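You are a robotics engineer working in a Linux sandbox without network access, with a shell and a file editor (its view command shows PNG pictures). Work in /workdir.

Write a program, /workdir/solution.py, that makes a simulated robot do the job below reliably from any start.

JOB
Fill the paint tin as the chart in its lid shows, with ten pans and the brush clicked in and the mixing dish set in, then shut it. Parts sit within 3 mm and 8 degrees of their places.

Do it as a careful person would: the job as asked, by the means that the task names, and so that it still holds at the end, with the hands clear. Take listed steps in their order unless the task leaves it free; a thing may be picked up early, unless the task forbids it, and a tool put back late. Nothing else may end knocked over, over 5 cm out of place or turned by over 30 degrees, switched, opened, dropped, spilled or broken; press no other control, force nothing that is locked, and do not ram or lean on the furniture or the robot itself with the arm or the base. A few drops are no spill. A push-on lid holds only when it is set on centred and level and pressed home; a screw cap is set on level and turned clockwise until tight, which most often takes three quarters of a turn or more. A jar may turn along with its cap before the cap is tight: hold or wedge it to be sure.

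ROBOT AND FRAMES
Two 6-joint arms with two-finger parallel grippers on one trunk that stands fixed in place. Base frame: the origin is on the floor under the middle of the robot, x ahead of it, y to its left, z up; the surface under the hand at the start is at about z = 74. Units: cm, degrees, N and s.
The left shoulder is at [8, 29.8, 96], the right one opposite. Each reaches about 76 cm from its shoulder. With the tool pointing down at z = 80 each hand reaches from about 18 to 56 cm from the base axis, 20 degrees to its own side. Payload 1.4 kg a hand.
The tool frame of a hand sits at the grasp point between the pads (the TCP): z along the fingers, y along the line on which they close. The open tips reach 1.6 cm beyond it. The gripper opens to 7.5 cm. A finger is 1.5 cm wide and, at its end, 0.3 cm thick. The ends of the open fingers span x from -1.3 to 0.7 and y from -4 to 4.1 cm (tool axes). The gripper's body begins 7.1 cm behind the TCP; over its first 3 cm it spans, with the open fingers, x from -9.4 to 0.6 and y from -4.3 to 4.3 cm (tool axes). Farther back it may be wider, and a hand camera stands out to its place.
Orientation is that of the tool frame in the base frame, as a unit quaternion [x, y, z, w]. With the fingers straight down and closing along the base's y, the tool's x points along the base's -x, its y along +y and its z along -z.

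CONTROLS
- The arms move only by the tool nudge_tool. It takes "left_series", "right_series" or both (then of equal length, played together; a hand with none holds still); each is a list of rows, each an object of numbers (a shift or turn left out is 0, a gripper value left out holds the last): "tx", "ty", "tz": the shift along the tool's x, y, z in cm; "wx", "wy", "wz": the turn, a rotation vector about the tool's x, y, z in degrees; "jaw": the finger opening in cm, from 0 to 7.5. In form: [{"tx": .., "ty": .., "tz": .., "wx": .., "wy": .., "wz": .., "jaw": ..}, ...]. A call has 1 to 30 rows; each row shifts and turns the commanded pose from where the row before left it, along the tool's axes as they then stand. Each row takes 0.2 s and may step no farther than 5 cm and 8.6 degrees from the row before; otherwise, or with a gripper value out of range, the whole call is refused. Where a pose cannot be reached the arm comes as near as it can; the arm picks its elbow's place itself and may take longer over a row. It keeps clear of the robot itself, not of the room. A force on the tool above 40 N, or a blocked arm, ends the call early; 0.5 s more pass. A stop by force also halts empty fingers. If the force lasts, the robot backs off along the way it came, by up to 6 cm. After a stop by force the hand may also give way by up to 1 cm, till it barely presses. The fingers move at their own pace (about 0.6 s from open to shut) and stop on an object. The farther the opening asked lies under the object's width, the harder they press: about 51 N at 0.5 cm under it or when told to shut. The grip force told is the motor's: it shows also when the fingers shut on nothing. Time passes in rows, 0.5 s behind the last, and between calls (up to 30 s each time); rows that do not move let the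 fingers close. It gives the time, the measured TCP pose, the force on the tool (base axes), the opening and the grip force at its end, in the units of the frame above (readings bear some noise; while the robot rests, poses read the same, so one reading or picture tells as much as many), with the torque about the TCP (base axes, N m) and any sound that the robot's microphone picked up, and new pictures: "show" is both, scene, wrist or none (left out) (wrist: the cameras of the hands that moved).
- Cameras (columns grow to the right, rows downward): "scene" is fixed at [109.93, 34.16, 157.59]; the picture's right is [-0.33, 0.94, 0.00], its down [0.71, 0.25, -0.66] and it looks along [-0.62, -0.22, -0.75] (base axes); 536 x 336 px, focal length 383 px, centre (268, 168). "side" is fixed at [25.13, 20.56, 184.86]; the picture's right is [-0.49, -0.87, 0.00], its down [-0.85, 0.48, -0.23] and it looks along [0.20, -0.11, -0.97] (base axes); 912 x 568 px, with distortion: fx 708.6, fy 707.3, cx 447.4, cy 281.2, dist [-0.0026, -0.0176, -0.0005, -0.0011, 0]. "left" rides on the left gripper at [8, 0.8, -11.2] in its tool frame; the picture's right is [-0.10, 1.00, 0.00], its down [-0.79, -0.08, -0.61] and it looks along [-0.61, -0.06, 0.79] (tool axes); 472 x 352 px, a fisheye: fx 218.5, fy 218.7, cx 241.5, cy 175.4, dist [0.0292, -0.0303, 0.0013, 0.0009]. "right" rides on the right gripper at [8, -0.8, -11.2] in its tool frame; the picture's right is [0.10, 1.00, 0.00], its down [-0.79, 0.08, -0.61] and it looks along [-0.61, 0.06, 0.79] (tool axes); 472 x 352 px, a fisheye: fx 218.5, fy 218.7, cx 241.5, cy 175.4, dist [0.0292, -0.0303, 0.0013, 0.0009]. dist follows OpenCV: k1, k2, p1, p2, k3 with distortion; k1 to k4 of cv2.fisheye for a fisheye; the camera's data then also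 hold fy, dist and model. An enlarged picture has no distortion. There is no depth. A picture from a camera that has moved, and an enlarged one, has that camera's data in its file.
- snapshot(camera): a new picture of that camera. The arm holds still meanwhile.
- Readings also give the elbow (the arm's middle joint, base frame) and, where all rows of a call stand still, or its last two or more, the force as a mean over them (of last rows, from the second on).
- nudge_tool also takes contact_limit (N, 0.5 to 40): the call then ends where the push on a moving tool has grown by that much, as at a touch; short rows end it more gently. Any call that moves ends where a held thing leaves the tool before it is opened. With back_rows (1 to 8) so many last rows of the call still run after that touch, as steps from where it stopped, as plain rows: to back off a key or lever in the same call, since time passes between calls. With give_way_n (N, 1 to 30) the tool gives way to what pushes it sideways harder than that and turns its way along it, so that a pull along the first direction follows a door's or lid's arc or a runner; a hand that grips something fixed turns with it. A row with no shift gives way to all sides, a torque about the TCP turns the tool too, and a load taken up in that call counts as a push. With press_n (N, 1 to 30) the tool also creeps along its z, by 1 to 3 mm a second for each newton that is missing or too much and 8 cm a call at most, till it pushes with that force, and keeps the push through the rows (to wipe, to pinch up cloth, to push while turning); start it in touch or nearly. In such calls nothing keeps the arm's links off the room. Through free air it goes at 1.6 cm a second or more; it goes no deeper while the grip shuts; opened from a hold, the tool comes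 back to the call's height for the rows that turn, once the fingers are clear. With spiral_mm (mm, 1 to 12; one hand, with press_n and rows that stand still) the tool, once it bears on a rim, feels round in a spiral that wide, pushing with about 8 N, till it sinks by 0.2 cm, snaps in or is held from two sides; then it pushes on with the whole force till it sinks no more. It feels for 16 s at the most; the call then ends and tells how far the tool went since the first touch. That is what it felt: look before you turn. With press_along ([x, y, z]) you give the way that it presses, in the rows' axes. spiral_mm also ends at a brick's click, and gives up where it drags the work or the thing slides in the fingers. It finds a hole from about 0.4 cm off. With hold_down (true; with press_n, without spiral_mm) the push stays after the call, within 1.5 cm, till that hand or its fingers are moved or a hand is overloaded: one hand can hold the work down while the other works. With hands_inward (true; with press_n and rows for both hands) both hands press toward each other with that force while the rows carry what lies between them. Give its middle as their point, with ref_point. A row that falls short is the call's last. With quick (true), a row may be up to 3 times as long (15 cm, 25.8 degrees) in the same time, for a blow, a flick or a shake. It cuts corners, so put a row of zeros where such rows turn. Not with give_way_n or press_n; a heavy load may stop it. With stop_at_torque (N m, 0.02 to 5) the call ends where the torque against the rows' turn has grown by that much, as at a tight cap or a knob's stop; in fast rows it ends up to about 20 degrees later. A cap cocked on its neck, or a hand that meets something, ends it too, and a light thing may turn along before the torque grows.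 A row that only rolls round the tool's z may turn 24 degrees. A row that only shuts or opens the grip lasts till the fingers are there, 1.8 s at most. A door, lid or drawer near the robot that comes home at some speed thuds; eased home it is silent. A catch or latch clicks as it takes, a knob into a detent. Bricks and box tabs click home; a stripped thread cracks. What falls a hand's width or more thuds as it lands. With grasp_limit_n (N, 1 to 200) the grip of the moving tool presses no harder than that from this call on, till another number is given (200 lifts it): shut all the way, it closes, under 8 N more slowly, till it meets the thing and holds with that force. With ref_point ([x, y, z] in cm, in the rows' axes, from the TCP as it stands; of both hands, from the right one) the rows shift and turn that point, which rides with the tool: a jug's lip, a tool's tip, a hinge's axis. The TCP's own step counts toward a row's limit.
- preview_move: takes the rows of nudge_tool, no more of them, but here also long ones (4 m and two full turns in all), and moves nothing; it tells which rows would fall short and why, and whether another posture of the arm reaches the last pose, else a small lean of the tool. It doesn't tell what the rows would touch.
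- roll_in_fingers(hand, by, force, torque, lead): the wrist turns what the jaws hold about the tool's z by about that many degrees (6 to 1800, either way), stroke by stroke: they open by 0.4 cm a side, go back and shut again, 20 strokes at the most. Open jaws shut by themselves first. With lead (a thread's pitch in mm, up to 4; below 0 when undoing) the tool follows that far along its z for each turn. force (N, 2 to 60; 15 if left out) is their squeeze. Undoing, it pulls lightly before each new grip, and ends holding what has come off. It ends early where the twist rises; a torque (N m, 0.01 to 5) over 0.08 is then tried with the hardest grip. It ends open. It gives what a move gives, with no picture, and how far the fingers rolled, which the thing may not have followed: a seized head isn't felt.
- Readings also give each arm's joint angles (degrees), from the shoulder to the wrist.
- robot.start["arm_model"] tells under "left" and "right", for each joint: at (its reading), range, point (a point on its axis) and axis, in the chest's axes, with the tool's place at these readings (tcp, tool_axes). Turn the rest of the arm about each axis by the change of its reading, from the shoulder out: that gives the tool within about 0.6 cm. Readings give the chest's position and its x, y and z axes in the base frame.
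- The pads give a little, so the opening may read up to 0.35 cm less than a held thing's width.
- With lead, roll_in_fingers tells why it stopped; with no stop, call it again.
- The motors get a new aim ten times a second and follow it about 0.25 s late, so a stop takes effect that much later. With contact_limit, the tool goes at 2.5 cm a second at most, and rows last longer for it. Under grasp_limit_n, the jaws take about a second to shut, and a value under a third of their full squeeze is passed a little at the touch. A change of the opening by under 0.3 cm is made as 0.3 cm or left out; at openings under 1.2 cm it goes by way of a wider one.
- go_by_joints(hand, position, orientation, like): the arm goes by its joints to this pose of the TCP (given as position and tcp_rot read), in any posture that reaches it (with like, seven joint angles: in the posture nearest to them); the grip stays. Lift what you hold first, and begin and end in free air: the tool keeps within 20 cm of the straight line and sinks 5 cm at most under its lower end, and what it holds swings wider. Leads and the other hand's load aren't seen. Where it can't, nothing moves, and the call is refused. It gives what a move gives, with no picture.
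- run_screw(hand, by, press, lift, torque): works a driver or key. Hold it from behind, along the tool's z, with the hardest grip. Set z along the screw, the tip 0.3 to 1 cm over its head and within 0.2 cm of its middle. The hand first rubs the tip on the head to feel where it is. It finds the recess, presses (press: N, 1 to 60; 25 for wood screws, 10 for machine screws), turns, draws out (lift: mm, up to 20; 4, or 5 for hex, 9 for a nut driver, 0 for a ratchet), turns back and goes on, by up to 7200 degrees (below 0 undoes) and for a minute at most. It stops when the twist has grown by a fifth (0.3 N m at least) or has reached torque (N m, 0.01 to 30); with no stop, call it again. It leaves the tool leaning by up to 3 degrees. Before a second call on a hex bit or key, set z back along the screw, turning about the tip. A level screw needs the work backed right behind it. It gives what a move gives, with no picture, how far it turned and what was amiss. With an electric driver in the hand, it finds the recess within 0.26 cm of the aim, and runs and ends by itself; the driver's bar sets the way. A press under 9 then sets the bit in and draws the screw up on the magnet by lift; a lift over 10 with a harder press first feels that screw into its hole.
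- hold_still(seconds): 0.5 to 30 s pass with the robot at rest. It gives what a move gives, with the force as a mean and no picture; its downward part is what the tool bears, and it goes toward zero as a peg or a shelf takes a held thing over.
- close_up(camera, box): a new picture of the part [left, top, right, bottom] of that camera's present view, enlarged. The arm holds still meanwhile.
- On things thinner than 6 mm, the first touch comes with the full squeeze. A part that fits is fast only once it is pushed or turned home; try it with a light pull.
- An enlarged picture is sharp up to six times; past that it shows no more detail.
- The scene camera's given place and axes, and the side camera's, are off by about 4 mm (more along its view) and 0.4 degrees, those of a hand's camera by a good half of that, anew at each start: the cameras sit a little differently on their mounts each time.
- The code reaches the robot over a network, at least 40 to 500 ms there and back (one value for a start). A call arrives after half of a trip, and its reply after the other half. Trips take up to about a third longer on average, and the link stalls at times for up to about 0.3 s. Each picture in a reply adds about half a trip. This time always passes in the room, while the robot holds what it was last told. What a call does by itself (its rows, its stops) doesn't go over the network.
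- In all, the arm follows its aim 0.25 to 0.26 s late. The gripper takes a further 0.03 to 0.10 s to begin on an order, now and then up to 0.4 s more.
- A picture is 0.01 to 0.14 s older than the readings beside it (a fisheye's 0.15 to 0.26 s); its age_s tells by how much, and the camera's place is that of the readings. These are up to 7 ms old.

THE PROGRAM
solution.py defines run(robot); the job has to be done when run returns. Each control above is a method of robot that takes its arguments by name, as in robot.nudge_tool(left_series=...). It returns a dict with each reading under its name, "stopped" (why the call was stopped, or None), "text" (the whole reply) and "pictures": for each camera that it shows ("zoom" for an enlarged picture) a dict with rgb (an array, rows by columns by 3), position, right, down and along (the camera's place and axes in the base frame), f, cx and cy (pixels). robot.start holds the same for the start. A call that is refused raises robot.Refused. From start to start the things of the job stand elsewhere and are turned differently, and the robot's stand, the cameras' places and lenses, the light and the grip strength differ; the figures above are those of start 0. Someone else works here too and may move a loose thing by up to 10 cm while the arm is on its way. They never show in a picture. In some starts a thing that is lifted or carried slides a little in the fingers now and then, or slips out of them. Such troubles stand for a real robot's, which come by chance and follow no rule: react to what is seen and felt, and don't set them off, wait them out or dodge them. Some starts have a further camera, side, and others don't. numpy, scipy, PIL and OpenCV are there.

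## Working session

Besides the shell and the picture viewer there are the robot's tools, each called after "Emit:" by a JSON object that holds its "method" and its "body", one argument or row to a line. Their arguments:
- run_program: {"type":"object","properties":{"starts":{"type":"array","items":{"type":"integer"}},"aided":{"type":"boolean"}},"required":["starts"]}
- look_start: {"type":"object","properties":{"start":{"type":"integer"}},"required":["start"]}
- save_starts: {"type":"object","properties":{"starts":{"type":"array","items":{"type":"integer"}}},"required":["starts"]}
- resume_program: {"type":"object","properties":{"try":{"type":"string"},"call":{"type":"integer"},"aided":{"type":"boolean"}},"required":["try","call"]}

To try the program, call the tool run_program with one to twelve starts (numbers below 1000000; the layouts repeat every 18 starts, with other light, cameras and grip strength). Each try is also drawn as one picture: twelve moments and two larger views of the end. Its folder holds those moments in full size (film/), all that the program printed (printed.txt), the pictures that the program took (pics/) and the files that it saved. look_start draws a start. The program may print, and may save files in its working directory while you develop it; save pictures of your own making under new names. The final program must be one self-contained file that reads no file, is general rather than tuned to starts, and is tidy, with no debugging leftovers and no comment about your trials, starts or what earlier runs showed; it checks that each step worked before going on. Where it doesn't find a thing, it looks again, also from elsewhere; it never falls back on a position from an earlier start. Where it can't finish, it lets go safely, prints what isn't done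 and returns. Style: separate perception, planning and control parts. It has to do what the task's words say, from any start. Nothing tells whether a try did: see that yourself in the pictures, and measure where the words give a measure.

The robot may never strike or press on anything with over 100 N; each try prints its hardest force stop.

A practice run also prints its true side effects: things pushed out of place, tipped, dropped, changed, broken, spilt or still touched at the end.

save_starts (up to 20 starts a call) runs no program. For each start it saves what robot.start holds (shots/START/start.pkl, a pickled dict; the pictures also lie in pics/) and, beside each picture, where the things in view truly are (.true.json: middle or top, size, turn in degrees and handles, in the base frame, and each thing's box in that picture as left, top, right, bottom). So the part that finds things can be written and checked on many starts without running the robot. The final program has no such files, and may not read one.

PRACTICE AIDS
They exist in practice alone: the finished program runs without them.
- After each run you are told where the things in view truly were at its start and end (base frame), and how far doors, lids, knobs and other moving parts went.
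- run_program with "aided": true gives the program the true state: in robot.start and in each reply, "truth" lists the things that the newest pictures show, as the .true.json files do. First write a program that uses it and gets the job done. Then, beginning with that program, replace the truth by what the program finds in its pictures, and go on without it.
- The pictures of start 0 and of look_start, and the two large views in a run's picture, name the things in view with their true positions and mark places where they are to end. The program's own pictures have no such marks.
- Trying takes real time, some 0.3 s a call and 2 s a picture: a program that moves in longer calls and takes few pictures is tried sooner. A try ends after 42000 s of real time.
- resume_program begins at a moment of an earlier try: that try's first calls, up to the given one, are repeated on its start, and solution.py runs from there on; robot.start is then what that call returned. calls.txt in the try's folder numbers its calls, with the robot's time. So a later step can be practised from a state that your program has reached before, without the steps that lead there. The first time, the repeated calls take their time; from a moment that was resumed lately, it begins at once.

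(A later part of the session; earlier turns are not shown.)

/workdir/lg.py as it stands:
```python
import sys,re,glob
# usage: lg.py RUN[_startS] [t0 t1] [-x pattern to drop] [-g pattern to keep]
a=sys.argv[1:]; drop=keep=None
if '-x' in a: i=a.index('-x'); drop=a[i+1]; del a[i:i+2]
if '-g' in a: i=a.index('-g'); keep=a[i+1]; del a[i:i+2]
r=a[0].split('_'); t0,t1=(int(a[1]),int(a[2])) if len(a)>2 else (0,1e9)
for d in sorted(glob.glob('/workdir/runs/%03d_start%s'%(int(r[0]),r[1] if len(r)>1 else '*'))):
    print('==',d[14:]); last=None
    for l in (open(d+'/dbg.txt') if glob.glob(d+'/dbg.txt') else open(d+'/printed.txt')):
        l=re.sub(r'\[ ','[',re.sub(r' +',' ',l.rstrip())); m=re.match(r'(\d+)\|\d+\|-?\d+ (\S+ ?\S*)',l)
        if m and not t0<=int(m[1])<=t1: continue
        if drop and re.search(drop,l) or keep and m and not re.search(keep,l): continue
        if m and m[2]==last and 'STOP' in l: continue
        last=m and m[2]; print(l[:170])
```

```bash
cd /workdir && sed -n 1,110p src/c_shapes.py; grep -h "pinch\b\|pinched\|drag" runs/03[129]*/dbg.txt runs/04*/dbg.txt | cut -c1-100 | awk '/drag/{print; f=1; next} f&&/pinched/{print; f=0} f{print}' | head -120
```

```text
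# =============================================================================
# Perception: the shapes of the tin, the parts and the fingers
# =============================================================================

# Tin frame: origin under the middle of its base, x toward the dish, y toward the lid.
TIN_HALF = np.array([8.9, 5.9])
TIN_FLOOR, RIB_TOP, CLIP_TOP, TIN_RIM, CHART_Z = 0.3, 0.6, 1.1, 1.3, 0.475
LID_Y, LID_FLOOR, LID_TOP = 11.81, 0.73, 2.6
LABEL_HALF = np.array([6.25, 3.75])
CELLS = [(-6.8 + 2.2 * i, y) for y in (2.7, -2.7) for i in range(5)]
DISH_SEAT = shift(5.8, 0, TIN_FLOOR + 0.55)
BRUSH_SEAT = shift(-2.45, 0, TIN_FLOOR + 0.6) @ spin(z=-90)
HINGE = shift(0, 5.9, TIN_RIM)

# Part frames: origin in the middle, y along the length, z up when seated.
PAN_HALF = np.array([0.95, 1.5, 0.5])
PAINT_HALF = np.array([0.85, 1.4])
DISH_HALF = np.array([1.5, 4.2, 0.55])
BRUSH_HALF = np.array([0.45, 5.2, 0.45])
ALONG = np.array([0.0, 1.0, 0.0])

TIP_Z = 1.6
TABLE_Z = 74.0
LYING_Z = TABLE_Z + 1.2


def lid_frame(raised):
    """Carries the flat-open lid, in the tin's frame, to where it is when raised by an angle."""
    return HINGE @ spin(x=raised) @ inverse(HINGE)


def chart_edges():
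    edges = Edges()
    for x, y in CELLS:
        for a, b, out in rectangle_sides([x - 0.01, LID_Y + y, CHART_Z], 0.902, 1.695, 0.25):
            edges.add(a, b, out, 5 if out[0] else 3)
    return edges


CHART_EDGES = chart_edges()


def tray_edges(eye, centre, half_x, half_y, free_slope):
    """The border of a tray's white floor, where the tray's own wall does not hide it."""
    edges = Edges()
    for a, b, out in rectangle_sides(centre, half_x, half_y, 0.8):
        slope = (eye - a) @ out / max(eye[2] - a[2], 1e-3)
        edges.add(a, b, -out, 30 if out[0] else 44, float(slope < free_slope))
    return edges


def tin_edges(eye, extra):
    """The open tin; extra holds how far the lid is raised."""
    lid = lid_frame(extra[0])
    lid_eye = apply(inverse(lid), eye)
    chart = CHART_EDGES + tray_edges(lid_eye, [0, LID_Y, CHART_Z], 8.32, 5.313, 0.25)
    return tray_edges(eye, [0, 0, TIN_FLOOR], 8.595, 5.586, 0.05) + chart.placed(lid)


def label_edges(eye, extra):
    """Both borders of the gold line round the label on the shut lid; extra holds half its width."""
    edges = Edges()
    for side in (-1, 1):
        for a, b, out in rectangle_sides([0, 0, LID_TOP], *(LABEL_HALF + extra[0] * side), 0.6):
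            edges.add(a, b, -side * out, 12 if out[0] else 20)
    return edges


def block_edges(eye, half, taper, radii, density):
    """The outline of a white block against darker surroundings.

    The block narrows downward by taper a side; radii round its bottom, upright and top edges.
    """
    def corner(signs):
        inset = taper * (signs[2] < 0)
        return np.array(signs) * (half - [inset, inset, 0])

    def normal(axis, sign):
        return unit(np.eye(3)[axis] * sign - UP * (taper / half[2] / 2 if axis < 2 else 0))

    edges = Edges()
    for axis in range(3):
        a, b = (axis + 1) % 3, (axis + 2) % 3
        for sign_a, sign_b in itertools.product((-1, 1), repeat=2):
            signs = np.ones(3)
            signs[a], signs[b] = sign_a, sign_b
            start, end = corner(signs - 2 * np.eye(3)[axis]), corner(signs)
            middle, faces = (start + end) / 2, (normal(a, sign_a), normal(b, sign_b))
            if ((eye - middle) @ faces[0] > 0) == ((eye - middle) @ faces[1] > 0):
                continue
            run = (end - start) / 2 - 0.25 * unit(end - start)
            out = unit(np.cross(middle - eye, run))
            out *= np.sign(out @ middle)
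            middle += radii[1 if axis == 2 else 1 + int(signs[2])] * (out - faces[0] - faces[1])
            edges.add(middle - run, middle + run, -out, max(3, round(density * half[axis])))
    return edges


def top_edges(eye, half, count):
    """Where a block's bright top meets the darker sides that face the eye."""
    edges = Edges()
    for a, b, out in rectangle_sides([0, 0, half[2]], half[0] - 0.01, half[1] - 0.01, 0.25):
        if eye[2] > half[2] and (eye - a) @ out > 1.0:
            edges.add(a, b, -out, count, 0.5)
    return edges


def paint_edges(eye, extra=(), far_side=True):
    """The border of a pan's paint against the bright rim."""
    edges = Edges()
967|682|222 drag (0 [ 4.56 -5.75  2.18] [ -2.77   0.69  -0.09   0.89  -0.02 -27.99])
974|687|224 pinch [-0.13  0.    1.27]
977|689|225 pinch [-0.12  0.02 -0.05]
978|690|225 pinched 0.25
1537|1090|541 drag (0 [-4.56 -5.75  2.18] [  0.36  -2.54   0.02  -0.49  -0.33 -27.99])
1547|1095|543 pinch [ 0.13 -0.2   1.15]
1550|1097|544 pinch [-0.11  0.17 -0.04]
1552|1098|544 pinched 0.26
1363|951|350 drag (0 [ 4.65 -5.75  2.19] [ 2.46 -3.79 -0.16 -1.29 -2.02 27.9 ])
1373|956|352 pinch [-0.26 -0.55  1.68]
1376|958|353 pinch [-0.22 -0.38  0.33]
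1378|960|354 pinch [-0.25 -0.21  0.29]
1381|962|355 pinch [-0.09 -0.09  0.33]
1384|964|356 pinch [-0.1  -0.14  0.37]
1387|966|357 pinch [-0.14 -0.17  0.37]
1390|968|358 pinch [-0.1  -0.15  0.39]
1393|970|359 pinch [-0.03 -0.28  0.38]
1396|972|360 pinch [-0.04 -0.26  0.39]
1398|974|361 pinch [ 0.05 -0.16  0.36]
1408|980|363 pinch [-0.08  0.04  0.97]
1411|982|364 pinch [ 0.1  -0.19  0.56]
1414|984|365 pinch [0.13 0.05 0.04]
1416|985|365 pinched 0.20
1003|675|245 drag (0 [-4.56 -5.75  2.18] [ -2.77   0.69   0.09  -0.85   0.37 -27.98])
1013|680|247 pinch [ 0.1  -0.3   1.25]
1016|682|248 pinch [0.01 0.09 0.15]
1019|684|249 pinch [ 0.06  0.1  -0.1 ]
1021|685|249 pinched 0.25
1291|890|278 drag (1 [-4.56 -5.75  2.18] [ 0.   -4.5   0.11  0.    0.    0.  ])
1299|895|280 pinch [-0.09  0.03  1.3 ]
1302|897|281 pinch [-0.17 -0.03 -0.06]
1303|898|281 pinched 0.25
2608|1486|527 drag (0 [ 4.56 17.55  2.36] [ 2.77  0.69 -0.02  0.54 -1.5  27.95])
2620|1491|529 pinch [-0.06 -0.56  1.07]
2623|1493|530 pinch [-0.08 -0.25  0.03]
2625|1494|530 pinched 0.24
2717|1548|549 drag (0 [ 4.84 -5.75  2.26] [ 2.76  0.69  0.05 -0.06 -1.79 27.94])
2729|1553|551 pinch [-0.28 -0.37  1.29]
2732|1555|552 pinch [-0.15 -0.07  0.15]
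2735|1557|553 pinch [0.17 0.41 0.88]
2739|1559|554 pinch [ 0.05 -0.18 -0.17]
2741|1560|554 pinched 0.27
10726|7839|3958 drag (0 [ 4.56 -5.75  2.18] [  1.57  -3.97  -0.06   0.2    0.52 -27.99])
10735|7844|3960 pinch [-0.03 -0.14  1.84]
10738|7846|3961 pinch [ 0.05 -0.25  0.76]
10741|7848|3962 pinch [-0.16 -0.12  0.75]
10744|7850|3963 pinch [-0.04 -0.23  0.84]
10747|7852|3964 pinch [-0.17 -0.26  0.88]
10750|7854|3965 pinch [-0.05 -0.15  0.91]
10753|7856|3966 pinch [-0.12 -0.14  0.94]
10756|7858|3967 pinch [-0.16 -0.01  0.9 ]
10759|7860|3968 pinch [-0.09 -0.13  0.94]
10762|7862|3969 pinch [ 0.   -0.07  0.93]
10772|7868|3971 pinch [0.33 0.32 0.4 ]
10775|7870|3972 pinch [-0.02 -0.02  0.05]
10777|7871|3972 pinched 0.21
2082|1381|534 drag (0 [ 4.56 -5.75  2.18] [ 4.82 -1.9  -0.03  1.01  1.58 55.97])
2092|1386|536 pinch [0.06 0.03 1.39]
2095|1388|537 pinch [-0.04  0.07 -0.17]
2097|1389|537 pinched 0.25
913|599|216 drag (0 [ 4.56 -5.75  2.18] [  1.6   -3.94  -0.05   0.19   0.46 -28.  ])
922|604|218 pinch [ 0.08 -0.06  1.83]
925|606|219 pinch [-0.1  -0.19  0.68]
928|608|220 pinch [-0.13 -0.31  0.77]
932|610|221 pinch [-0.19 -0.33  0.79]
935|612|222 pinch [-0.07 -0.3   0.83]
938|614|223 pinch [-0.05 -0.11  0.9 ]
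941|616|224 pinch [-0.21 -0.26  0.86]
944|618|225 pinch [-0.11 -0.    0.9 ]
947|620|226 pinch [-0.22 -0.1   0.91]
950|622|227 pinch [-0.16  0.    0.88]
962|630|229 pinch [0.42 0.52 0.27]
965|632|230 pinch [-0.03 -0.07  0.06]
967|633|230 pinched 0.21
1355|964|327 drag (0 [ 4.65 -5.75  2.19] [ 2.3  -3.78 -0.29  0.24 -2.02 27.93])
1364|969|329 pinch [ 0.33 -0.4   0.7 ]
1367|971|330 pinch [ 0.03 -0.07  0.16]
1369|973|331 pinch [ 0.08 -0.14  0.37]
1372|975|332 pinch [-0.03 -0.16  0.26]
1375|977|333 pinch [ 0.01 -0.14  0.28]
1378|979|334 pinch [-0.08 -0.06  0.2 ]
1380|981|335 pinch [-0.15 -0.07  0.25]
1383|983|336 pinch [-0.02 -0.07  0.22]
1386|985|337 pinch [-0.01 -0.05  0.27]
1388|987|338 pinch [ 0.05 -0.08  0.19]
1398|993|340 pinch [-0.09 -0.12  1.14]
1400|995|341 pinch [-0.04  0.    0.01]
1402|996|341 pinched 0.20
1422|1013|348 drag (0 [ 4.65 -5.75  2.19] [ 2.39 -3.79 -0.31  0.38 -2.01 27.92])
1431|1018|350 pinch [ 0.14 -0.52  1.31]
1433|1020|351 pinch [-0.01 -0.43  0.33]
1436|1022|352 pinch [ 0.05 -0.05  0.13]
1439|1024|353 pinch [-0.11 -0.07  0.26]
1441|1026|354 pinch [-0.12 -0.05  0.17]
1444|1028|355 pinch [-0.11 -0.09  0.24]
1447|1030|356 pinch [-0.09 -0.04  0.26]
1449|1032|357 pinch [-0.07 -0.13  0.27]
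1452|1034|358 pinch [-0.07 -0.25  0.25]
1455|1036|359 pinch [-0.06 -0.04  0.25]
1464|1042|361 pinch [-0.06 -0.06  0.95]
1467|1044|362 pinch [0.   0.03 0.03]
1468|1045|362 pinched 0.20
1491|1064|369 drag (0 [ 4.75 -5.75  2.24] [ 2.52 -3.8  -0.32  0.5  -2.03 27.92])
1500|1069|371 pinch [ 0.08 -0.3   0.94]
1503|1071|372 pinch [-0.04 -0.18  0.01]
1504|1072|372 pinched 0.25
1550|1107|384 drag (0 [ 4.65 -5.75  2.19] [ 2.76  0.69  0.08 -0.28 -2.08 27.92])
1559|1112|386 pinch [ 0.25 -0.24  1.12]
1562|1114|387 pinch [-0.29 -0.43  0.46]
1564|1116|388 pinch [-0.27 -0.2   0.15]
1567|1118|389 pinch [-0.13  0.18  0.24]
1570|1120|390 pinch [ 0.03 -0.01  0.08]
1571|1121|390 pinched 0.26
1629|1161|403 drag None
1638|1166|405 pinch [-0.45 -0.08  1.07]
1641|1168|406 pinch [-0.18 -0.01  0.05]
1643|1169|406 pinched 0.20
```

```bash
cd /workdir && cat sv.py crop.py && python3 lg.py 49_12 905 945 | cut -c1-200 | head -50
```

```text
from dev import *
import sys
def load(r):
    r=str(r).split('_'); return pickle.load(open(glob.glob('/workdir/runs/%03d_start%s'%(int(r[0]),r[1] if len(r)>1 else '*'))[0]+'/log.pkl','rb'))
if __name__=='__main__':
    L=load(sys.argv[1]); ids=[int(i) for i in sys.argv[2:]]
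    ims=[]
    for i in ids:
        im=unkeep(L[i]).rgb[:,:,::-1]; S=330 if len(ids)>4 else 472
        o=np.zeros((S,S,3),np.uint8); k=S/max(im.shape[:2]); im=cv2.resize(im,None,fx=k,fy=k,interpolation=cv2.INTER_AREA); o[:im.shape[0],:im.shape[1]]=im[:S,:S]; ims.append(o)
    mont(ims,4 if len(ids)>4 else len(ids),'v/m.png',[str(i) for i in ids])
from dev import *
from sv import load
import sys
# crop.py RUN_start:idx[:cx,cy,half] ...  -> enlarged crops
ims=[]; cache={}
for a in sys.argv[1:]:
    p=a.split(':'); L=cache.get(p[0]) or cache.setdefault(p[0],load(p[0])); im=unkeep(L[int(p[1])]).rgb[:,:,::-1]
    if len(p)>2:
        x,y,h=map(int,p[2].split(',')); im=im[max(y-h,0):y+h,max(x-h,0):x+h]
    k=440/max(im.shape[:2]); im=cv2.resize(im,None,fx=k,fy=k,interpolation=cv2.INTER_CUBIC); o=np.zeros((440,440,3),np.uint8); o[:im.shape[0],:im.shape[1]]=im[:440,:440]
    ims.append((255*(o/255)**0.75).astype(np.uint8))
mont(ims,3,'v/m.png',sys.argv[1:])
== 049_start12
909|593|212 see shut None
909|594|213 see tin (1.00 406 [0.05 0.04 -0.03 0.18 -0.01 0.15] [-0.66])
909|594|213 LID open False
913|597|214 see tin (1.00 399 [-0.26 0.1 0.05 -0.06 0.22 -0.11] [-0.44])
913|599|216 spot [15.69 8.14 75.2 ] 6.27 ()
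913|599|216 drag (0 [4.56 -5.75 2.18] [1.6 -3.94 -0.05 0.19 0.46 -28. ])
919|602|217 see tin (1.00 354 [0.81 0.09 -0.52 0.53 -0.4 0.22] [-0.84])
922|604|218 see tin (0.99 330 [-0.08 0.22 -0.33 2.5 0.21 -0.01] [-3.11])
922|604|218 pinch [0.08 -0.06 1.83]
925|606|219 see tin (0.98 245 [-0.04 0.14 -0.21 0.91 0.23 0.01] [-3.78])
925|606|219 pinch [-0.1 -0.19 0.68]
928|608|220 see tin (1.00 258 [-0.04 0.01 -0.12 0.41 -0.02 -0.1 ] [-4.11])
928|608|220 pinch [-0.13 -0.31 0.77]
932|610|221 see tin (0.96 249 [0.04 0.02 -0.01 0.26 0.03 0.1 ] [-4.37])
932|610|221 pinch [-0.19 -0.33 0.79]
935|612|222 see tin (0.96 248 [0.01 0. -0.01 0.32 -0.03 -0.07] [-4.71])
935|612|222 pinch [-0.07 -0.3 0.83]
938|614|223 see tin (0.97 251 [-0.03 -0.02 -0.08 0.37 0.06 -0.05] [-5.09])
938|614|223 pinch [-0.05 -0.11 0.9 ]
941|616|224 see tin (0.94 244 [0.04 -0.02 0.04 -0.06 0.06 0.03] [-5.09])
941|616|224 pinch [-0.21 -0.26 0.86]
944|618|225 see tin (0.97 249 [-0.04 0.01 -0.07 0.23 0.02 0. ] [-5.28])
944|618|225 pinch [-0.11 -0. 0.9 ]
```

```bash
cd /workdir && python3 crop.py 49_12:217 49_12:218 49_12:219 49_12:224 49_13:330 49_13:336
```

```text
(no output)
```

View /workdir/v/m.png

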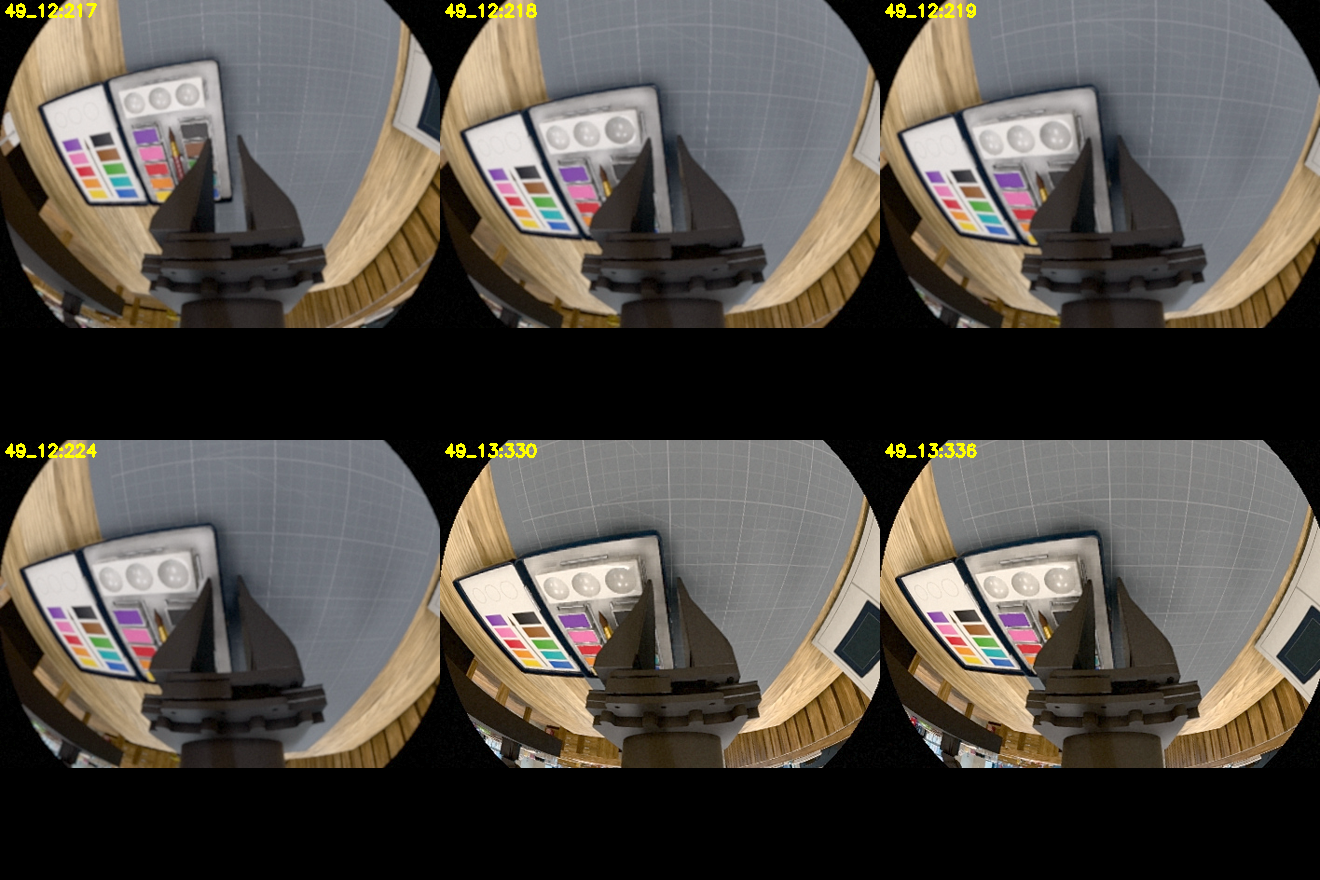

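```bash
cd /workdir && cat src/d_find.py src/f_refit.py src/b_edges.py
```

```text
# =============================================================================
# Perception: finding the tin
# =============================================================================


def tin_template(cell):
    """How white the open tin is from above, about its hinge, with zero mean."""
    x, y = np.meshgrid(np.arange(-9.0, 9.01, cell), np.arange(-12.0, 12.01, cell) + 5.9)
    white = np.zeros(x.shape, np.float32)
    white[(np.abs(x) < 8.45) & (np.abs(y) < 5.45)] = 0.8
    white[(np.abs(x) < 8.3) & (np.abs(y - LID_Y) < 5.3)] = 1.0
    for cell_x, cell_y in CELLS:
        white[(np.abs(x - cell_x) < 0.9) & (np.abs(y - LID_Y - cell_y) < 1.7)] = 0.1
    white -= ndimage.gaussian_filter(white, 1.5 / cell, mode="constant", cval=0.35)
    return white - white.mean()


def search_tin(view, guess, span, turns, cell):
    """The pose near the guess, within a span and by one of the turns, that looks most like the tin."""
    template = tin_template(cell)
    best, best_pose = -np.inf, guess
    for angle in turns:
        hinge = guess @ shift(y=5.9) @ spin(z=angle)
        x_range, y_range = (-9.0 - span, 9.01 + span), (-12.0 - span, 12.01 + span)
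        image, seen = view.plan_view(hinge @ shift(z=0.5), x_range, y_range, cell)
        white, seen = image.min(axis=2).astype(np.float32), seen.astype(np.float32)
        blurred = [cv2.GaussianBlur(a, (0, 0), 1.5 / cell) for a in (white * seen, seen)]
        detail = (white - blurred[0] / (blurred[1] + 1e-3)) * seen
        _, score, _, spot = cv2.minMaxLoc(cv2.matchTemplate(detail, template, cv2.TM_CCORR))
        if score > best:
            best, best_pose = score, hinge @ shift(spot[0] * cell - span, spot[1] * cell - span - 5.9)
    return best_pose


def fit_tin(view, guess, raised=0.0, reaches=(1.0, 0.8, 0.6, 0.45, 0.3, 0.2, 0.12, 0.1)):
    """The fit of the open tin. If its lid seems to have risen, the base is also sought from the lid."""
    def fit(start, widths):
        return fit_edges([(view, tin_edges)], start, [2, 2, 2, 6, 6, 6, 2], widths, [raised])

    fits = [fit(guess, reaches)]
    if abs(fits[0].extra[0] - raised) > 2.5:
        fits.append(fit(fits[0].pose @ lid_frame(fits[0].extra[0] - raised), reaches[-4:]))
    return max(fits, key=lambda fit: fit.share)


def best_tin(view, guesses, raised, chart):
    """The first good fit of the open tin from any of the guesses, else the best fair one, or None."""
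    fair = []
    for guess, options in guesses:
        fit = fit_tin(view, guess, raised, **options)
        if fit.share > 0.68 and fit.count > 80 and fit.pose[2, 2] > 0.9 and shows_chart(view, fit, chart):
            if fit.share > 0.85:
                return fit
            fair.append(fit)
    return max(fair, key=lambda fit: fit.share, default=None)


def find_tin(view, guess, span, chart=None):
    """The fit of the open tin, turned any way, within a span of the guess; or None."""
    def guesses():
        for height in (0.0, 2.0, -2.0, 4.0):
            rough = search_tin(view, shift(z=height) @ guess, span, np.arange(0, 360, 8), 0.5)
            for flip in (0, 180):
                flipped = rough @ HINGE @ spin(z=flip) @ inverse(HINGE)
                yield search_tin(view, flipped, 1.5, (-6, -3, 0, 3, 6), 0.25), {}

    return best_tin(view, guesses(), 0.0, chart)


def track_tin(view, guess, raised, chart):
    """The fit of the open tin, searched the more widely the less it is where it was; or None."""
    def guesses():
        yield guess, {"reaches": (0.25, 0.2, 0.12, 0.1)}
        yield guess, {}
        for start in (guess, shift(z=TABLE_Z + 0.8 - guess[2, 3]) @ levelled(guess)):
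            for height in (0.0, -1.7, 1.7):
                yield search_tin(view, shift(z=height) @ start, 4.5, (-8, -4, 0, 4, 8), 0.25), {}

    return best_tin(view, guesses(), raised, chart) or find_tin(view, guess, 13.0, chart)


def find_shut_tin(view, guess):
    """The fit of the shut tin, by the gold line on its lid, near the guess; or None."""
    cell, span = 0.2, 12.0
    scale = view.scale_at(apply(guess, [0, 0, LID_TOP]))
    red, _, blue = np.moveaxis(view.rgb.astype(np.float32), 2, 0)
    size = int(0.4 * scale + 4) | 1
    thin = cv2.morphologyEx((red - blue) / (red + blue + 60), cv2.MORPH_TOPHAT, np.ones((size, size)))
    lines = copy.copy(view)
    lines.rgb = cv2.GaussianBlur(np.clip(thin, 0.05, 0.2) - 0.05, (0, 0), 0.15 * scale)
    x, y = np.meshgrid(*(np.arange(-half - 1.4, half + 1.41, cell) for half in LABEL_HALF))
    beyond = np.maximum(np.abs(x) - LABEL_HALF[0], np.abs(y) - LABEL_HALF[1])
    template = (np.exp(-(beyond / 0.35) ** 2) - 0.4 * np.exp(-(beyond / 0.9) ** 2)).astype(np.float32)
    found = []
    for height, angle in itertools.product((0.0, -1.3, 1.3), range(-40, 41, 4)):
        tin = levelled(guess) @ shift(z=height) @ spin(z=angle)
        ranges = [(-half - 1.4 - span, half + 1.41 + span) for half in LABEL_HALF]
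        image, seen = lines.plan_view(tin @ shift(z=LID_TOP), *ranges, cell)
        _, score, _, spot = cv2.minMaxLoc(cv2.matchTemplate(image * seen, template, cv2.TM_CCORR))
        found.append((score, tin @ shift(*(np.array(spot) * cell - span))))
    sights = [(view.in_channel((thin - 0.02) / 0.4), label_edges)]
    fits = [fit_edges(sights, tin, [2, 2, 2, 1.5, 1.5, 6, 0.03], (0.6, 0.45, 0.3, 0.2, 0.15, 0.12), [2.0 / scale])
            for _, tin in sorted(found, key=lambda pair: -pair[0])[:3]]
    return max((fit for fit in fits if fit.share > 0.75 and fit.count > 75), key=lambda fit: fit.count, default=None)
# =============================================================================
# Perception: measuring a known part anew, where it lies or in the fingers
# =============================================================================

FINE = (0.15, 0.1, 0.06, 0.04, 0.03)


def fit_part(view, part, spread, reaches):
    """The fit of a part's edges, starting from where the part is taken to be."""
    if part.name == "dish":
        return fit_dish(view, part.pose, spread, reaches)
    if part.name == "brush":
        return fit_brush(brush_sights(view), part.pose, spread, reaches)
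    facing = part.name != "blank" and unit(apply(inverse(part.pose), view.position))[2] > 0.1
    return fit_edges([(view, pan_edges if facing else pan_outline)], part.pose, spread, reaches)


def fit_held_pan(view, part, spread, reaches):
    shade = view.in_channel(((view.rgb.min(axis=2) + 8.0) / 255) ** 0.65)
    return fit_edges([(view, near_paint_edges), (shade, far_rim_edges)], part.pose, spread, reaches)


def fit_paint(view, part, spread, reaches):
    return fit_edges([(view, paint_edges)], part.pose, spread, reaches)


def refit_part(view, part, starts, spread, enough, fitter=fit_part):
    """The part as a view shows it, searched from a few starting poses; None if none fits."""
    best = None
    for start in starts:
        for reaches in (FINE, (0.5, 0.35, 0.25) + FINE):
            fit = fitter(view, part.at(part.pose @ start), spread, reaches)
            if fit.count > 25 and (best is None or fit.share > best.share):
                best = fit
        if best is not None and best.share > enough + 0.25:
            break
    return Part(part.name, best.pose, best.share) if best is not None and best.share > enough else None


def refit_lying(view, part):
    starts = [shift()] + [shift(*(0.6 * sign * axis)) for axis in np.eye(3) for sign in (-1, 1)]
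    return refit_part(view, part, starts, [1, 1, 1, 2 if part.name == "brush" else 4, 4, 5], 0.47)


def refit_brush_at_height(view, part):
    """The brush, where touch has told its height; one picture alone tells that badly."""
    return refit_part(view, part, [shift()], [0.15, 0.4, 1e-3, 2.5, 1, 1.5], 0.6)


def refit_held_brush(view, part):
    """The brush at its known depth in the fingers, unless another depth fits clearly better."""
    still = refit_brush_at_height(view, part)
    if still is not None and still.share > 0.85:
        return still
    others = [refit_brush_at_height(view, part.slid(view.position, rise)) for rise in (-0.9, -0.6, -0.3, 0.3, 0.6)]
    best = max(filter(None, others), key=lambda other: other.share, default=None)
    return best if still is None or best is not None and best.share > still.share + 0.1 else still


def refit_held(view, part, anew):
    """A held part; it may have slid along the pads or turned about the line on which they close.

    Pans and the brush are best known from before, so their pose stays for as long as it fits.
    """
    still = refit_held_brush(view, part) if part.name == "brush" else None
    if still is not None:
        return still
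    if part.name in ("dish", "brush"):
        spread = [0.1, 0.8, 0.4, 8, 1.5, 1.5]
        starts = [shift(y=y) @ spin(x=pitch) for y, pitch in ((0, 0), (0, 8), (0, -8), (0.8, 0), (-0.8, 0))]
        return refit_part(view, part, starts, spread, 0.45)
    bare = view.uncovered()
    still = fit_edges([(bare, near_paint_edges)], part.pose, [1e-3, 0.2, 1e-3, 0.2, 1e-2, 0.5], (0.2, 0.15, 0.1, 0.08))
    if still.share > 0.8 and not anew:
        return Part(part.name, still.pose, still.share)
    starts = [shift(), shift(z=-0.3), spin(y=15), spin(y=-15), shift(x=0.4), shift(x=-0.4), shift(z=-0.6)]
    return refit_part(bare, part, starts, [0.4, 0.1, 0.4, 1, 12, 1], 0.68, fit_held_pan)


def refit_seated(view, part):
    """A part in the tin, taken to lie at about its seat's height."""
    starts = [shift(x, y) for x, y in ((0, 0), (0.4, 0), (-0.4, 0), (0, 0.4), (0, -0.4))]
    if part.name in ("dish", "brush"):
        return refit_part(view, part, starts, [0.5, 0.5, 0.02, 2, 2, 4], 0.4)
    found = refit_part(view, part, starts, [0.5, 0.5, 0.02, 2, 8, 4], 0.5, fit_paint)
    return found if found is not None and paint_name(view, found.pose) == part.name else None


def fit_fingers(view, tool, jaw):
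    """Where the fingers are in a hand camera's picture, as a pose of the tool."""
    sights = [(view.uncovered(), lambda eye, _: finger_edges(jaw, eye))]
    starts = [shift()] + [shift(x, y) for x in (-0.4, 0.0, 0.4) for y in (-0.35, 0.0, 0.35)]
    return max((fit_edges(sights, tool @ start, [0.3, 0.3, 0.3, 0.01, 0.01, 0.01], (0.35, 0.25) + FINE[:-1])
                for start in starts), key=lambda fit: fit.share)
# =============================================================================
# Perception: fitting the edges of a known shape to pictures
# =============================================================================

SPILL_SPREAD = 0.5


class Edges:
    """Points along a model's edges, each with its tangent and the way to its whiter side."""

    def __init__(self, rows=None):
        self.rows = np.zeros((0, 10)) if rows is None else rows

    def add(self, start, end, whiter, count, weight=1.0):
        start, end = np.asarray(start, float), np.asarray(end, float)
        rows = np.empty((count, 10))
        rows[:, :3] = start + np.outer((np.arange(count) + 0.5) / count, end - start)
        rows[:, 3:6], rows[:, 6:9], rows[:, 9] = unit(end - start), whiter, weight
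        self.rows = np.vstack([self.rows, rows])

    def placed(self, m):
        rows = self.rows.copy()
        rows[:, :3] = apply(m, rows[:, :3])
        rows[:, 3:6] = rows[:, 3:6] @ m[:3, :3].T
        rows[:, 6:9] = rows[:, 6:9] @ m[:3, :3].T
        return Edges(rows)

    def only(self, keep):
        return Edges(self.rows[keep])

    def __add__(self, other):
        return Edges(np.vstack([self.rows, other.rows]))

    @property
    def points(self):
        return self.rows[:, :3]

    @property
    def middle(self):
        return self.points.sum(0) / max(len(self.rows), 1)


def rectangle_sides(centre, half_x, half_y, trim):
    """Start, end and outward direction of the four sides of a level rectangle."""
    centre = np.asarray(centre, float)
    for sign in (-1, 1):
        out = np.array([sign, 0.0, 0.0])
        run = np.array([0.0, half_y - trim, 0.0])
        yield centre + out * half_x - run, centre + out * half_x + run, out
        out = np.array([0.0, sign, 0.0])
        run = np.array([half_x - trim, 0.0, 0.0])
        yield centre + out * half_y - run, centre + out * half_y + run, out


def search_edges(view, pixels, normals, reach):
    """Along each normal, the offset and contrast of the best step up in whiteness."""
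    offsets = np.arange(-reach - 3, reach + 3.01, 0.5)
    spots = pixels[:, None] + normals[:, None] * offsets[:, None]
    side = np.column_stack([-normals[:, 1], normals[:, 0]])[:, None]
    profile = sum(view.sample(view.whiteness, spots + side * k) for k in (-1, 0, 1)) / 3
    slope = ndimage.gaussian_filter1d(profile, 1.3, axis=1, order=1, mode="nearest")
    peak = np.zeros(slope.shape, bool)
    peak[:, 6:-6] = (slope[:, 6:-6] >= slope[:, 5:-7]) & (slope[:, 6:-6] > slope[:, 7:-5])
    score = np.where(peak, slope * np.exp(-0.5 * (offsets / reach) ** 2), -1.0)
    rows, best = np.arange(len(pixels)), np.clip(score.argmax(1), 6, len(offsets) - 7)
    a, b, c = (slope[rows, best + k] for k in (-1, 0, 1))
    fine = np.clip(0.5 * (a - c) / np.minimum(a - 2 * b + c, -1e-6), -1, 1)
    dark, light = (255 * profile[rows, best + k] ** (1 / GAMMA) for k in (-3, 3))
    contrast = np.where(score[rows, best] > 0, (light - dark) / (light + dark + 30), 0.0)
    return offsets[best] + 0.5 * fine, contrast


def match_edges(view, edges, reach):
    """Which edge points are in sight, where the picture has them, their normals and weights."""
    pixels = view.project(edges.points)
    tangents = unit(view.project(edges.points + 0.01 * edges.rows[:, 3:6]) - pixels)
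    normals = np.column_stack([-tangents[:, 1], tangents[:, 0]])
    whiter = view.project(edges.points + 0.01 * edges.rows[:, 6:9]) - pixels
    normals *= np.where(np.sum(normals * whiter, 1) < 0, -1.0, 1.0)[:, None]
    seen = view.shows(pixels, 4) & ~view.covered(pixels) & (edges.rows[:, 9] > 0)
    if not seen.any():
        return seen, np.zeros((0, 2)), np.zeros((0, 2)), np.zeros(0)
    offsets, contrast = search_edges(view, pixels[seen], normals[seen], reach)
    weights = np.clip((contrast - 0.04) / 0.1, 0, 1) * edges.rows[seen, 9]
    return seen, pixels[seen] + normals[seen] * offsets[:, None], normals[seen], weights


class Fit:
    """The outcome of fit_edges."""

    def __init__(self, model_pose, extra, share, count, covariance):
        self.pose, self.extra, self.share, self.count = model_pose, extra, share, count
        self.covariance = covariance

    def doubt(self, point=(0.0, 0.0, 0.0)):
        """The standard deviation, in cm, of the place of a point of the model."""
        x, y, z = point
        lever = np.radians([[0, z, -y], [-z, 0, x], [y, -x, 0]])
        jacobian = np.hstack([np.eye(3), lever])
        return float(np.sqrt(np.trace(jacobian @ self.covariance[:6, :6] @ jacobian.T)))


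def fit_edges(sights, guess, spread, reaches, extra=()):
    """Refine a model's pose, and its further parameters, on its edges in pictures.

    sights pairs each view with a function of (eye, extra) that gives the Edges seen from eye, in
    the model's frame. spread holds how far shift, turn and extra may stray from the guess;
    reaches the search widths, in cm. The pixels by which overexposed white spills over are fitted too.
    """
    spread, extra = np.r_[spread, SPILL_SPREAD], np.asarray(extra, float)
    x = np.zeros(len(spread))
    for reach in reaches:
        current = moved(guess, x)
        matches = []
        for view, model in sights:
            eye = apply(inverse(current), view.position)
            edges = model(eye, extra + x[6:-1])
            width = np.clip(reach * view.scale_at(apply(current, edges.middle)), 1.5, 60.0)
            seen, spots, normals, weights = match_edges(view, edges.placed(current), width)
            points = edges.points[seen]
            drifts = [model(eye, extra + x[6:-1] + 0.01 * e).points[seen] - points
                      for e in np.eye(len(extra))]
            drifts = np.reshape(drifts, (len(extra), len(points), 3)) / 0.01
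            matches.append((view, points, drifts, spots, normals, weights, width))
        base = x[6:-1].copy()
        burnt = np.concatenate([m[0].burnt(m[3] + 2.5 * m[4]) for m in matches])

        def misses(x):
            m = moved(guess, x)
            return -x[-1] * burnt + np.concatenate([
                np.sum((view.project(apply(m, points + np.tensordot(x[6:-1] - base, drifts, 1)))
                        - spots) * normals, 1)
                for view, points, drifts, spots, normals, _, _ in matches])

        weights = np.concatenate([m[5] for m in matches])
        widths = np.concatenate([np.full(len(m[5]), m[6]) for m in matches])
        miss = misses(x)
        jacobian = np.column_stack([(misses(x + 1e-3 * e) - miss) / 1e-3 for e in np.eye(len(x))])
        step = np.zeros(len(x))
        for softness in (0.6, 0.4, 0.3, 0.3):
            noise = softness * widths
            w = weights / (1 + ((miss + jacobian @ step) / noise) ** 2) ** 2 / noise ** 2
            normal = jacobian.T @ (jacobian * w[:, None]) + np.diag(spread ** -2)
            step = -np.linalg.solve(normal, jacobian.T @ (w * miss) + x / spread ** 2)
        x = x + step
    agree = (np.abs(misses(x)) < np.maximum(0.9, 0.4 * widths)) & (weights > 0.1)
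    return Fit(moved(guess, x), extra + x[6:-1], agree.sum() / max(len(agree), 1), int(agree.sum()),
               np.linalg.inv(normal))
```

```bash
cd /workdir && cat src/p_survey.py src/w_run.py src/x2.py
```

```text
# =============================================================================
# Control: looking for things
# =============================================================================

# Hand (0 left, 1 right), azimuth and tilt of the poses from which the table is surveyed.
STATIONS = [(0, 10, 17), (0, -25, 17), (1, -25, 17), (1, 10, 17), (0, 45, 17), (0, 80, 17), (0, 75, -8),
            (0, 25, -8), (0, -25, -8), (1, -55, 17), (1, -25, -8), (1, 25, -8), (1, 50, 17), (1, 80, 4)]

# Ever finer surveys: the least strength of a spot, how often it may be looked at, the number of stations.
SURVEYS = [(5.0, 1, 5), (2.3, 2, len(STATIONS)), (1.6, 2, len(STATIONS))]


def visit_stations(hands, scene):
    """Go to each station in turn, and give the hand that is there."""
    for index, azimuth, tilt in STATIONS:
        hand = hands[index]
        hand.go(hand.station(azimuth, *((34, 103) if tilt > 0 else (26, 97)), tilt), scene.fence, jaw=7.5)
        yield hand


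def sight_tin(hand, scene):
    """Look for the open tin anywhere before the hand. Gives the view and the tin's fit or None."""
    view = hand.look()
    ahead = view.position + 17.0 * unit(view.pose[:3, 2] * [1, 1, 0])
    rough = search_tin(view, shift(*(ahead[:2] - [0, 5.9]), TABLE_Z + 0.8), 24.0, np.arange(0, 360, 8), 0.5)
    view = hand.zoom(apply(rough, [0, 5.9, 0]), 16.0)
    fit = find_tin(view, rough, 8.0, scene.chart)
    dbg('tin', fit and (fit.share, fit.count, fit.pose[:3, 3], read_chart(view, fit)))
    return view, fit if fit is not None and abs(fit.pose[2, 3] - TABLE_Z) < 6.0 else None


def survey_tin(hands, scene):
    """Find the open tin; if its chart is not known, read it until two views agree."""
    charts = []
    for first in visit_stations(hands, scene):
        for hand in itertools.chain([first], glances(hands, scene)):
            view, fit = sight_tin(hand, scene)
            if fit is None:
                break
            scene.tin, scene.raised = fit.pose, fit.extra[0]
            charts.append(read_chart(view, fit))
            scene.chart = scene.chart or (charts[-1] if charts[-1] in charts[:-1] else None)
            if scene.chart:
                return True
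    return False


def see_tin(hand, scene, held=None):
    """Measure the tin anew from where the hand is. False if it is not in sight."""
    view = hand.look()
    if held is not None:
        cover_solid(view, apply(hand.tool, held.corners), 0.15)
    fit = track_tin(view, scene.tin, scene.raised, scene.chart)
    dbg('see tin', fit and (fit.share, fit.count, step_between(scene.tin, fit.pose), fit.extra))
    if fit is not None:
        scene.tin, scene.raised = fit.pose, fit.extra[0]
    return fit is not None


def examine(hand, scene, done, least, wanted, tin_too=False):
    """Look closely at the spots in view, the plainest first, until done() holds."""
    checked = []
    for place, strength in find_spots(hand.look()):
        if done() or strength < least or len(checked) >= 14:
            break
        if (wanted(place) and (tin_too or not scene.on_tin(place, 1.0))
                and all(length(place - other) > 3.5 for other in checked)):
            checked.append(place)
            parts = find_parts(hand.zoom(place, 7.5), place)
            dbg('spot', place, strength, [(part.name, part.share) for part in parts])
            scene.absorb(parts, tin_too)
    return checked


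def survey_parts(hands, scene, survey, done):
    """Search the table from station after station, until done() holds."""
    least, tries, stations = survey
    checked = []

    def wanted(place):
        in_reach = min(length((place - hand.kin.shoulder)[:2]) for hand in hands) < 73.0 and place[0] > 5.0
        return (in_reach and length((place - hand.tool[:3, 3])[:2]) < 42.0
                and all(part.distance(place) > 2.0 for part in scene.loose if part.name != "blank")
                and sum(length(place - other) < 2.5 for other in checked) < tries)

    for hand in itertools.islice(visit_stations(hands, scene), stations):
        checked += examine(hand, scene, done, least, wanted)
        if done():
            break


def look_out(hand, place):
    """A pose from which the hand's camera overlooks the surroundings of a place."""
    offset = (place - hand.kin.shoulder)[:2]
    azimuth = heading(offset) * hand.outward
    radius = np.clip(length(offset) - 6.0, 22.0, 48.0)
    return hand.station(azimuth, radius, 93.0, np.interp(radius, (22.0, 48.0), (-5.0, 20.0)))


def search_near(hand, scene, name, place):
    """Look for a part round the place where it was lost, also on the tin."""
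    for side in (0.0, 12.0, -12.0):
        hand.go(look_out(hand, place + side * unit(np.cross(UP, place - hand.kin.shoulder))), scene.fence, jaw=7.5)
        if length((place - scene.tin[:3, 3])[:2]) < 28.0:
            see_tin(hand, scene)
        for tin_too in (False, True):
            examine(hand, scene, lambda: scene.get(name) is not None, 2.0,
                    lambda spot: length((spot - place)[:2]) < 16.0 and scene.on_tin(spot, 1.0) == tin_too, tin_too)
        if scene.get(name) is not None:
            return True
    return False


def glances(hands, scene):
    """Overlook the tin from straight ahead, then from either side; gives the hand each time."""
    middle = apply(scene.tin, [0, 3.0, 0])
    hand = nearest_hand(hands, middle)
    for side in (0.0, 10.0, -10.0):
        place = middle + side * unit(np.cross(UP, middle - hand.kin.shoulder))
        hand.go(shift(z=2.0) @ look_out(hand, place), scene.fence, jaw=7.5)
        yield hand


def look_round_tin(hands, scene):
    """Measure the tin anew, and take in what lies near it. False if it is nowhere to be found."""
    middle = apply(scene.tin, [0, 5.9, 0])
    hand = nearest_hand(hands, middle)
    hand.go(look_out(hand, middle), scene.fence, jaw=7.5)
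    if not see_tin(hand, scene):
        return survey_tin(hands, scene)
    examine(hand, scene, lambda: False, 3.5, lambda spot: scene.on_tin(spot, 12.0)
            and all(part.distance(spot) > 2.0 for part in scene.loose))
    return True
# =============================================================================
# The job
# =============================================================================


def search_round_tin(hands, scene, name):
    look_round_tin(hands, scene)
    if scene.get(name) is None:
        search_near(nearest_hand(hands, scene.tin[:3, 3]), scene, name, scene.tin[:3, 3])


def look_closer(hands, scene, name):
    """Read the paint of the loose pans from close by, the spare ones first, until one has this name."""
    pans = [part for part in scene.loose if part.name in PAINTS and name in scene.chart]
    names = [part.name for part in pans] + list(scene.seated)
    for part in sorted(pans, key=lambda part: part.name in scene.chart and names.count(part.name) == 1):
        hand = best_hand(hands, scene, part)
        if hover_over(hand, scene, part) is None and scene.get(name) is None:
            search_near(hand, scene, part.name, part.position)
        if scene.get(name) is not None:
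            break


def find_part(hands, scene, name, or_stand_in=False):
    """The part of this name, sought ever more widely if it is not known; or None."""
    while scene.get(name) is None:
        made = scene.searches[name]
        stand_in = scene.stand_in(name, 12.0 if made < 3 else np.inf) if or_stand_in else None
        if stand_in is not None or made == 2 + len(SURVEYS):
            return stand_in
        scene.searches[name] += 1
        dbg('SEARCH', name, made)
        if made < 2:
            (search_round_tin, look_closer)[made](hands, scene, name)
        else:
            survey_parts(hands, scene, SURVEYS[made - 2], lambda: scene.get(name) is not None)
    return scene.get(name)


def fill_seat(hands, scene, name):
    """Keep at one part until it is in its seat, or is nowhere to be found."""
    kins = [hand.kin for hand in hands]
    for attempt in range(10):
        part = None if name in scene.seated else find_part(hands, scene, name, True)
        if part is None:
            return
        dbg('PART', name, attempt, part.name, part.position)
        if seating_cost(kins, scene, name) > DRAG_COST:
            move_tin(hands, scene, lambda scene: filling_cost(kins, scene))
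        place_part(hands, scene, part, name)


def check_seats(hands, scene):
    """Look over the filled tin. Parts that turn up elsewhere lose their seats; gives those seen nowhere."""
    doubtful = sorted(scene.seated)
    for hand in glances(hands, scene):
        if see_tin(hand, scene):
            doubtful = [name for name in doubtful if not is_seated(hand, scene, name)]
        dbg('CHECK', doubtful)
        if not doubtful:
            break
    unseen = []
    for name in doubtful:
        scene.seated.remove(name)
        part = find_part(hands, scene, name)
        if part is None or scene.in_seat(part):
            scene.seat(name)
            unseen += [name] * (part is None)
    return unseen


def guarded(step, hands, *arguments):
    """Run a step. If a move is refused or a measurement breaks down, let go and give None."""
    try:
        return step(hands, *arguments)
    except (hands[0].robot.Refused, ValueError, ArithmeticError, IndexError, cv2.error) as trouble:
        dbg('TROUBLE', traceback.format_exc())
        print(f"The step {step.__name__} was broken off: {trouble}")
        for hand in hands:
            hand.free()
        return None


def take_stock(hands, scene):
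    """Find the tin, its chart and the parts. False if there is nothing to work on."""
    for hand in reversed(hands):
        hand.calibrate()
    if not survey_tin(hands, scene):
        return False
    for survey in SURVEYS:
        survey_parts(hands, scene, survey, lambda: not scene.missing())
        if len(scene.missing()) <= 2:
            break
    if len(scene.missing()) == len(scene.seats):
        return False
    scene.set_fence()
    dbg('MISSING', scene.missing(), scene.fence)
    return True


def do_job(hands, scene):
    """Gives a list of what is not done."""
    if not any(guarded(take_stock, hands, scene) for _ in range(2)):
        return ["the open tin and its parts were not found"]
    for _ in range(3):
        for name in scene.seats:
            guarded(fill_seat, hands, scene, name)
        unseen = guarded(check_seats, hands, scene) or []
        undone = [f"{name} is not in its place" for name in scene.seats if name not in scene.seated]
        dbg('FILLED', undone, unseen)
        if not undone:
            break
    else:
        return undone + ["the lid is left open"]
    if not any(guarded(shut_lid, hands, scene) for _ in range(2)):
        undone.append("the lid was not heard and seen to shut")
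    return undone + [f"{name} was put in, but was not seen there in the end" for name in unseen]


def run(robot):
    hands, scene = make_hands(robot), Scene()
    undone = do_job(hands, scene)
    for hand in hands:
        hand.park(scene.fence)
    print("Not done: " + "; ".join(undone) + "." if undone else "The tin is filled and shut.")
import pickle,sys,traceback
np.set_printoptions(precision=2, suppress=True, linewidth=250, legacy='1.25')
LOG=[]; CLOCK=[0]; OUT=open('dbg.txt','w')
def _f(a):
    if isinstance(a,(float,np.floating)): return '%.2f'%a
    if isinstance(a,(list,tuple)): return '('+' '.join(_f(x) for x in a)+')'
    return str(a)
def dbg(tag,*a):
    if tag=='view':
        v=a[0]; LOG.append(dict(view={k:b for k,b in v.__dict__.items() if k not in('rgb','whiteness','cover')},png=cv2.imencode('.jpg',v.rgb,[1,97,cv2.IMWRITE_JPEG_SAMPLING_FACTOR,cv2.IMWRITE_JPEG_SAMPLING_FACTOR_444])[1],cover=cv2.imencode('.png',v.cover)[1],notes=[])); return
    if tag=='data':
        LOG[-1].update(a[0]); return
    line=tag+' '+' '.join(_f(x) for x in a); print('%d|%d|%d'%(CLOCK[0],CALLS[0],len(LOG)-1),line,file=OUT,flush=True)
    if LOG: LOG[-1]['notes'].append(line)
CALLS=[0]; LAST=[None]
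class _Spy:
    def __init__(s,r): s.r=r; s.start=r.start; s.Refused=r.Refused; s.truth={t['name']:t for t in r.start.get('truth',[])}
    def __getattr__(s,n):
        def f(**k):
            r=LAST[0]=getattr(s.r,n)(**k); CALLS[0]+=1; CLOCK[0]=r.get('clock',CLOCK[0])
            for t in r.get('truth',[]): s.truth[t['name']]=t
            if r.get('stopped') or 'out of reach' in r.get('text',''): h='left' if 'left' in str(r.get('stopped') or k) else 'right'; dbg('STOP',n,str(r.get('stopped'))[:70],[l[:110] for l in r['text'].splitlines() if 'reach' in l],np.round(r[h+'_joint angles']),r[h+'_contact_force'])
            for l in r.get('text','').splitlines():
                if l.startswith('heard'): dbg(l)
            return r
        return f
_run=run
def run(robot):
    global SPY
    SPY=_Spy(robot)
    try: _run(SPY)
    finally: pickle.dump(LOG,open('log.pkl','wb'))

def LIDNOW(hand):
    r=SPY.r.nudge_tool(**{hand.side+'_series':[{}]},show='scene'); T={t['name']:t for t in r.get('truth',[])}
    return round(180-T.get('paint tin lid',{}).get('now',999),1),[T.get('paint tin',{}).get(k) for k in('centre','yaw','tilt')]

def TRUE(hand,scene,held):
    r=SPY.r.nudge_tool(**{hand.side+'_series':[{}]},show='both'); T={**SPY.truth,**{t['name']:t for t in r.get('truth',[])}}
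    t=T['paint tin']; m=pose(turn([0,0,t['yaw']]),np.array(t['centre'])-[0,0,.6])
    b=[v for k,v in T.items() if held.name in k.split()[:1]+[{'pocket':'brush','mixing':'dish'}.get(k.split()[0])] and 'rest' not in k][0]
    e=inverse(scene.tin)@hand.tool@held.pose
    return 'true',apply(inverse(m),b['centre']),wrap(b['yaw']-t['yaw'],180),b['tilt'],t['tilt'],'est',e[:3,3],round(wrap(heading(e[:3,1 if held.name=='brush' else 0]),180),1),round(np.degrees(e[2,1]),1),'held',held.position
```

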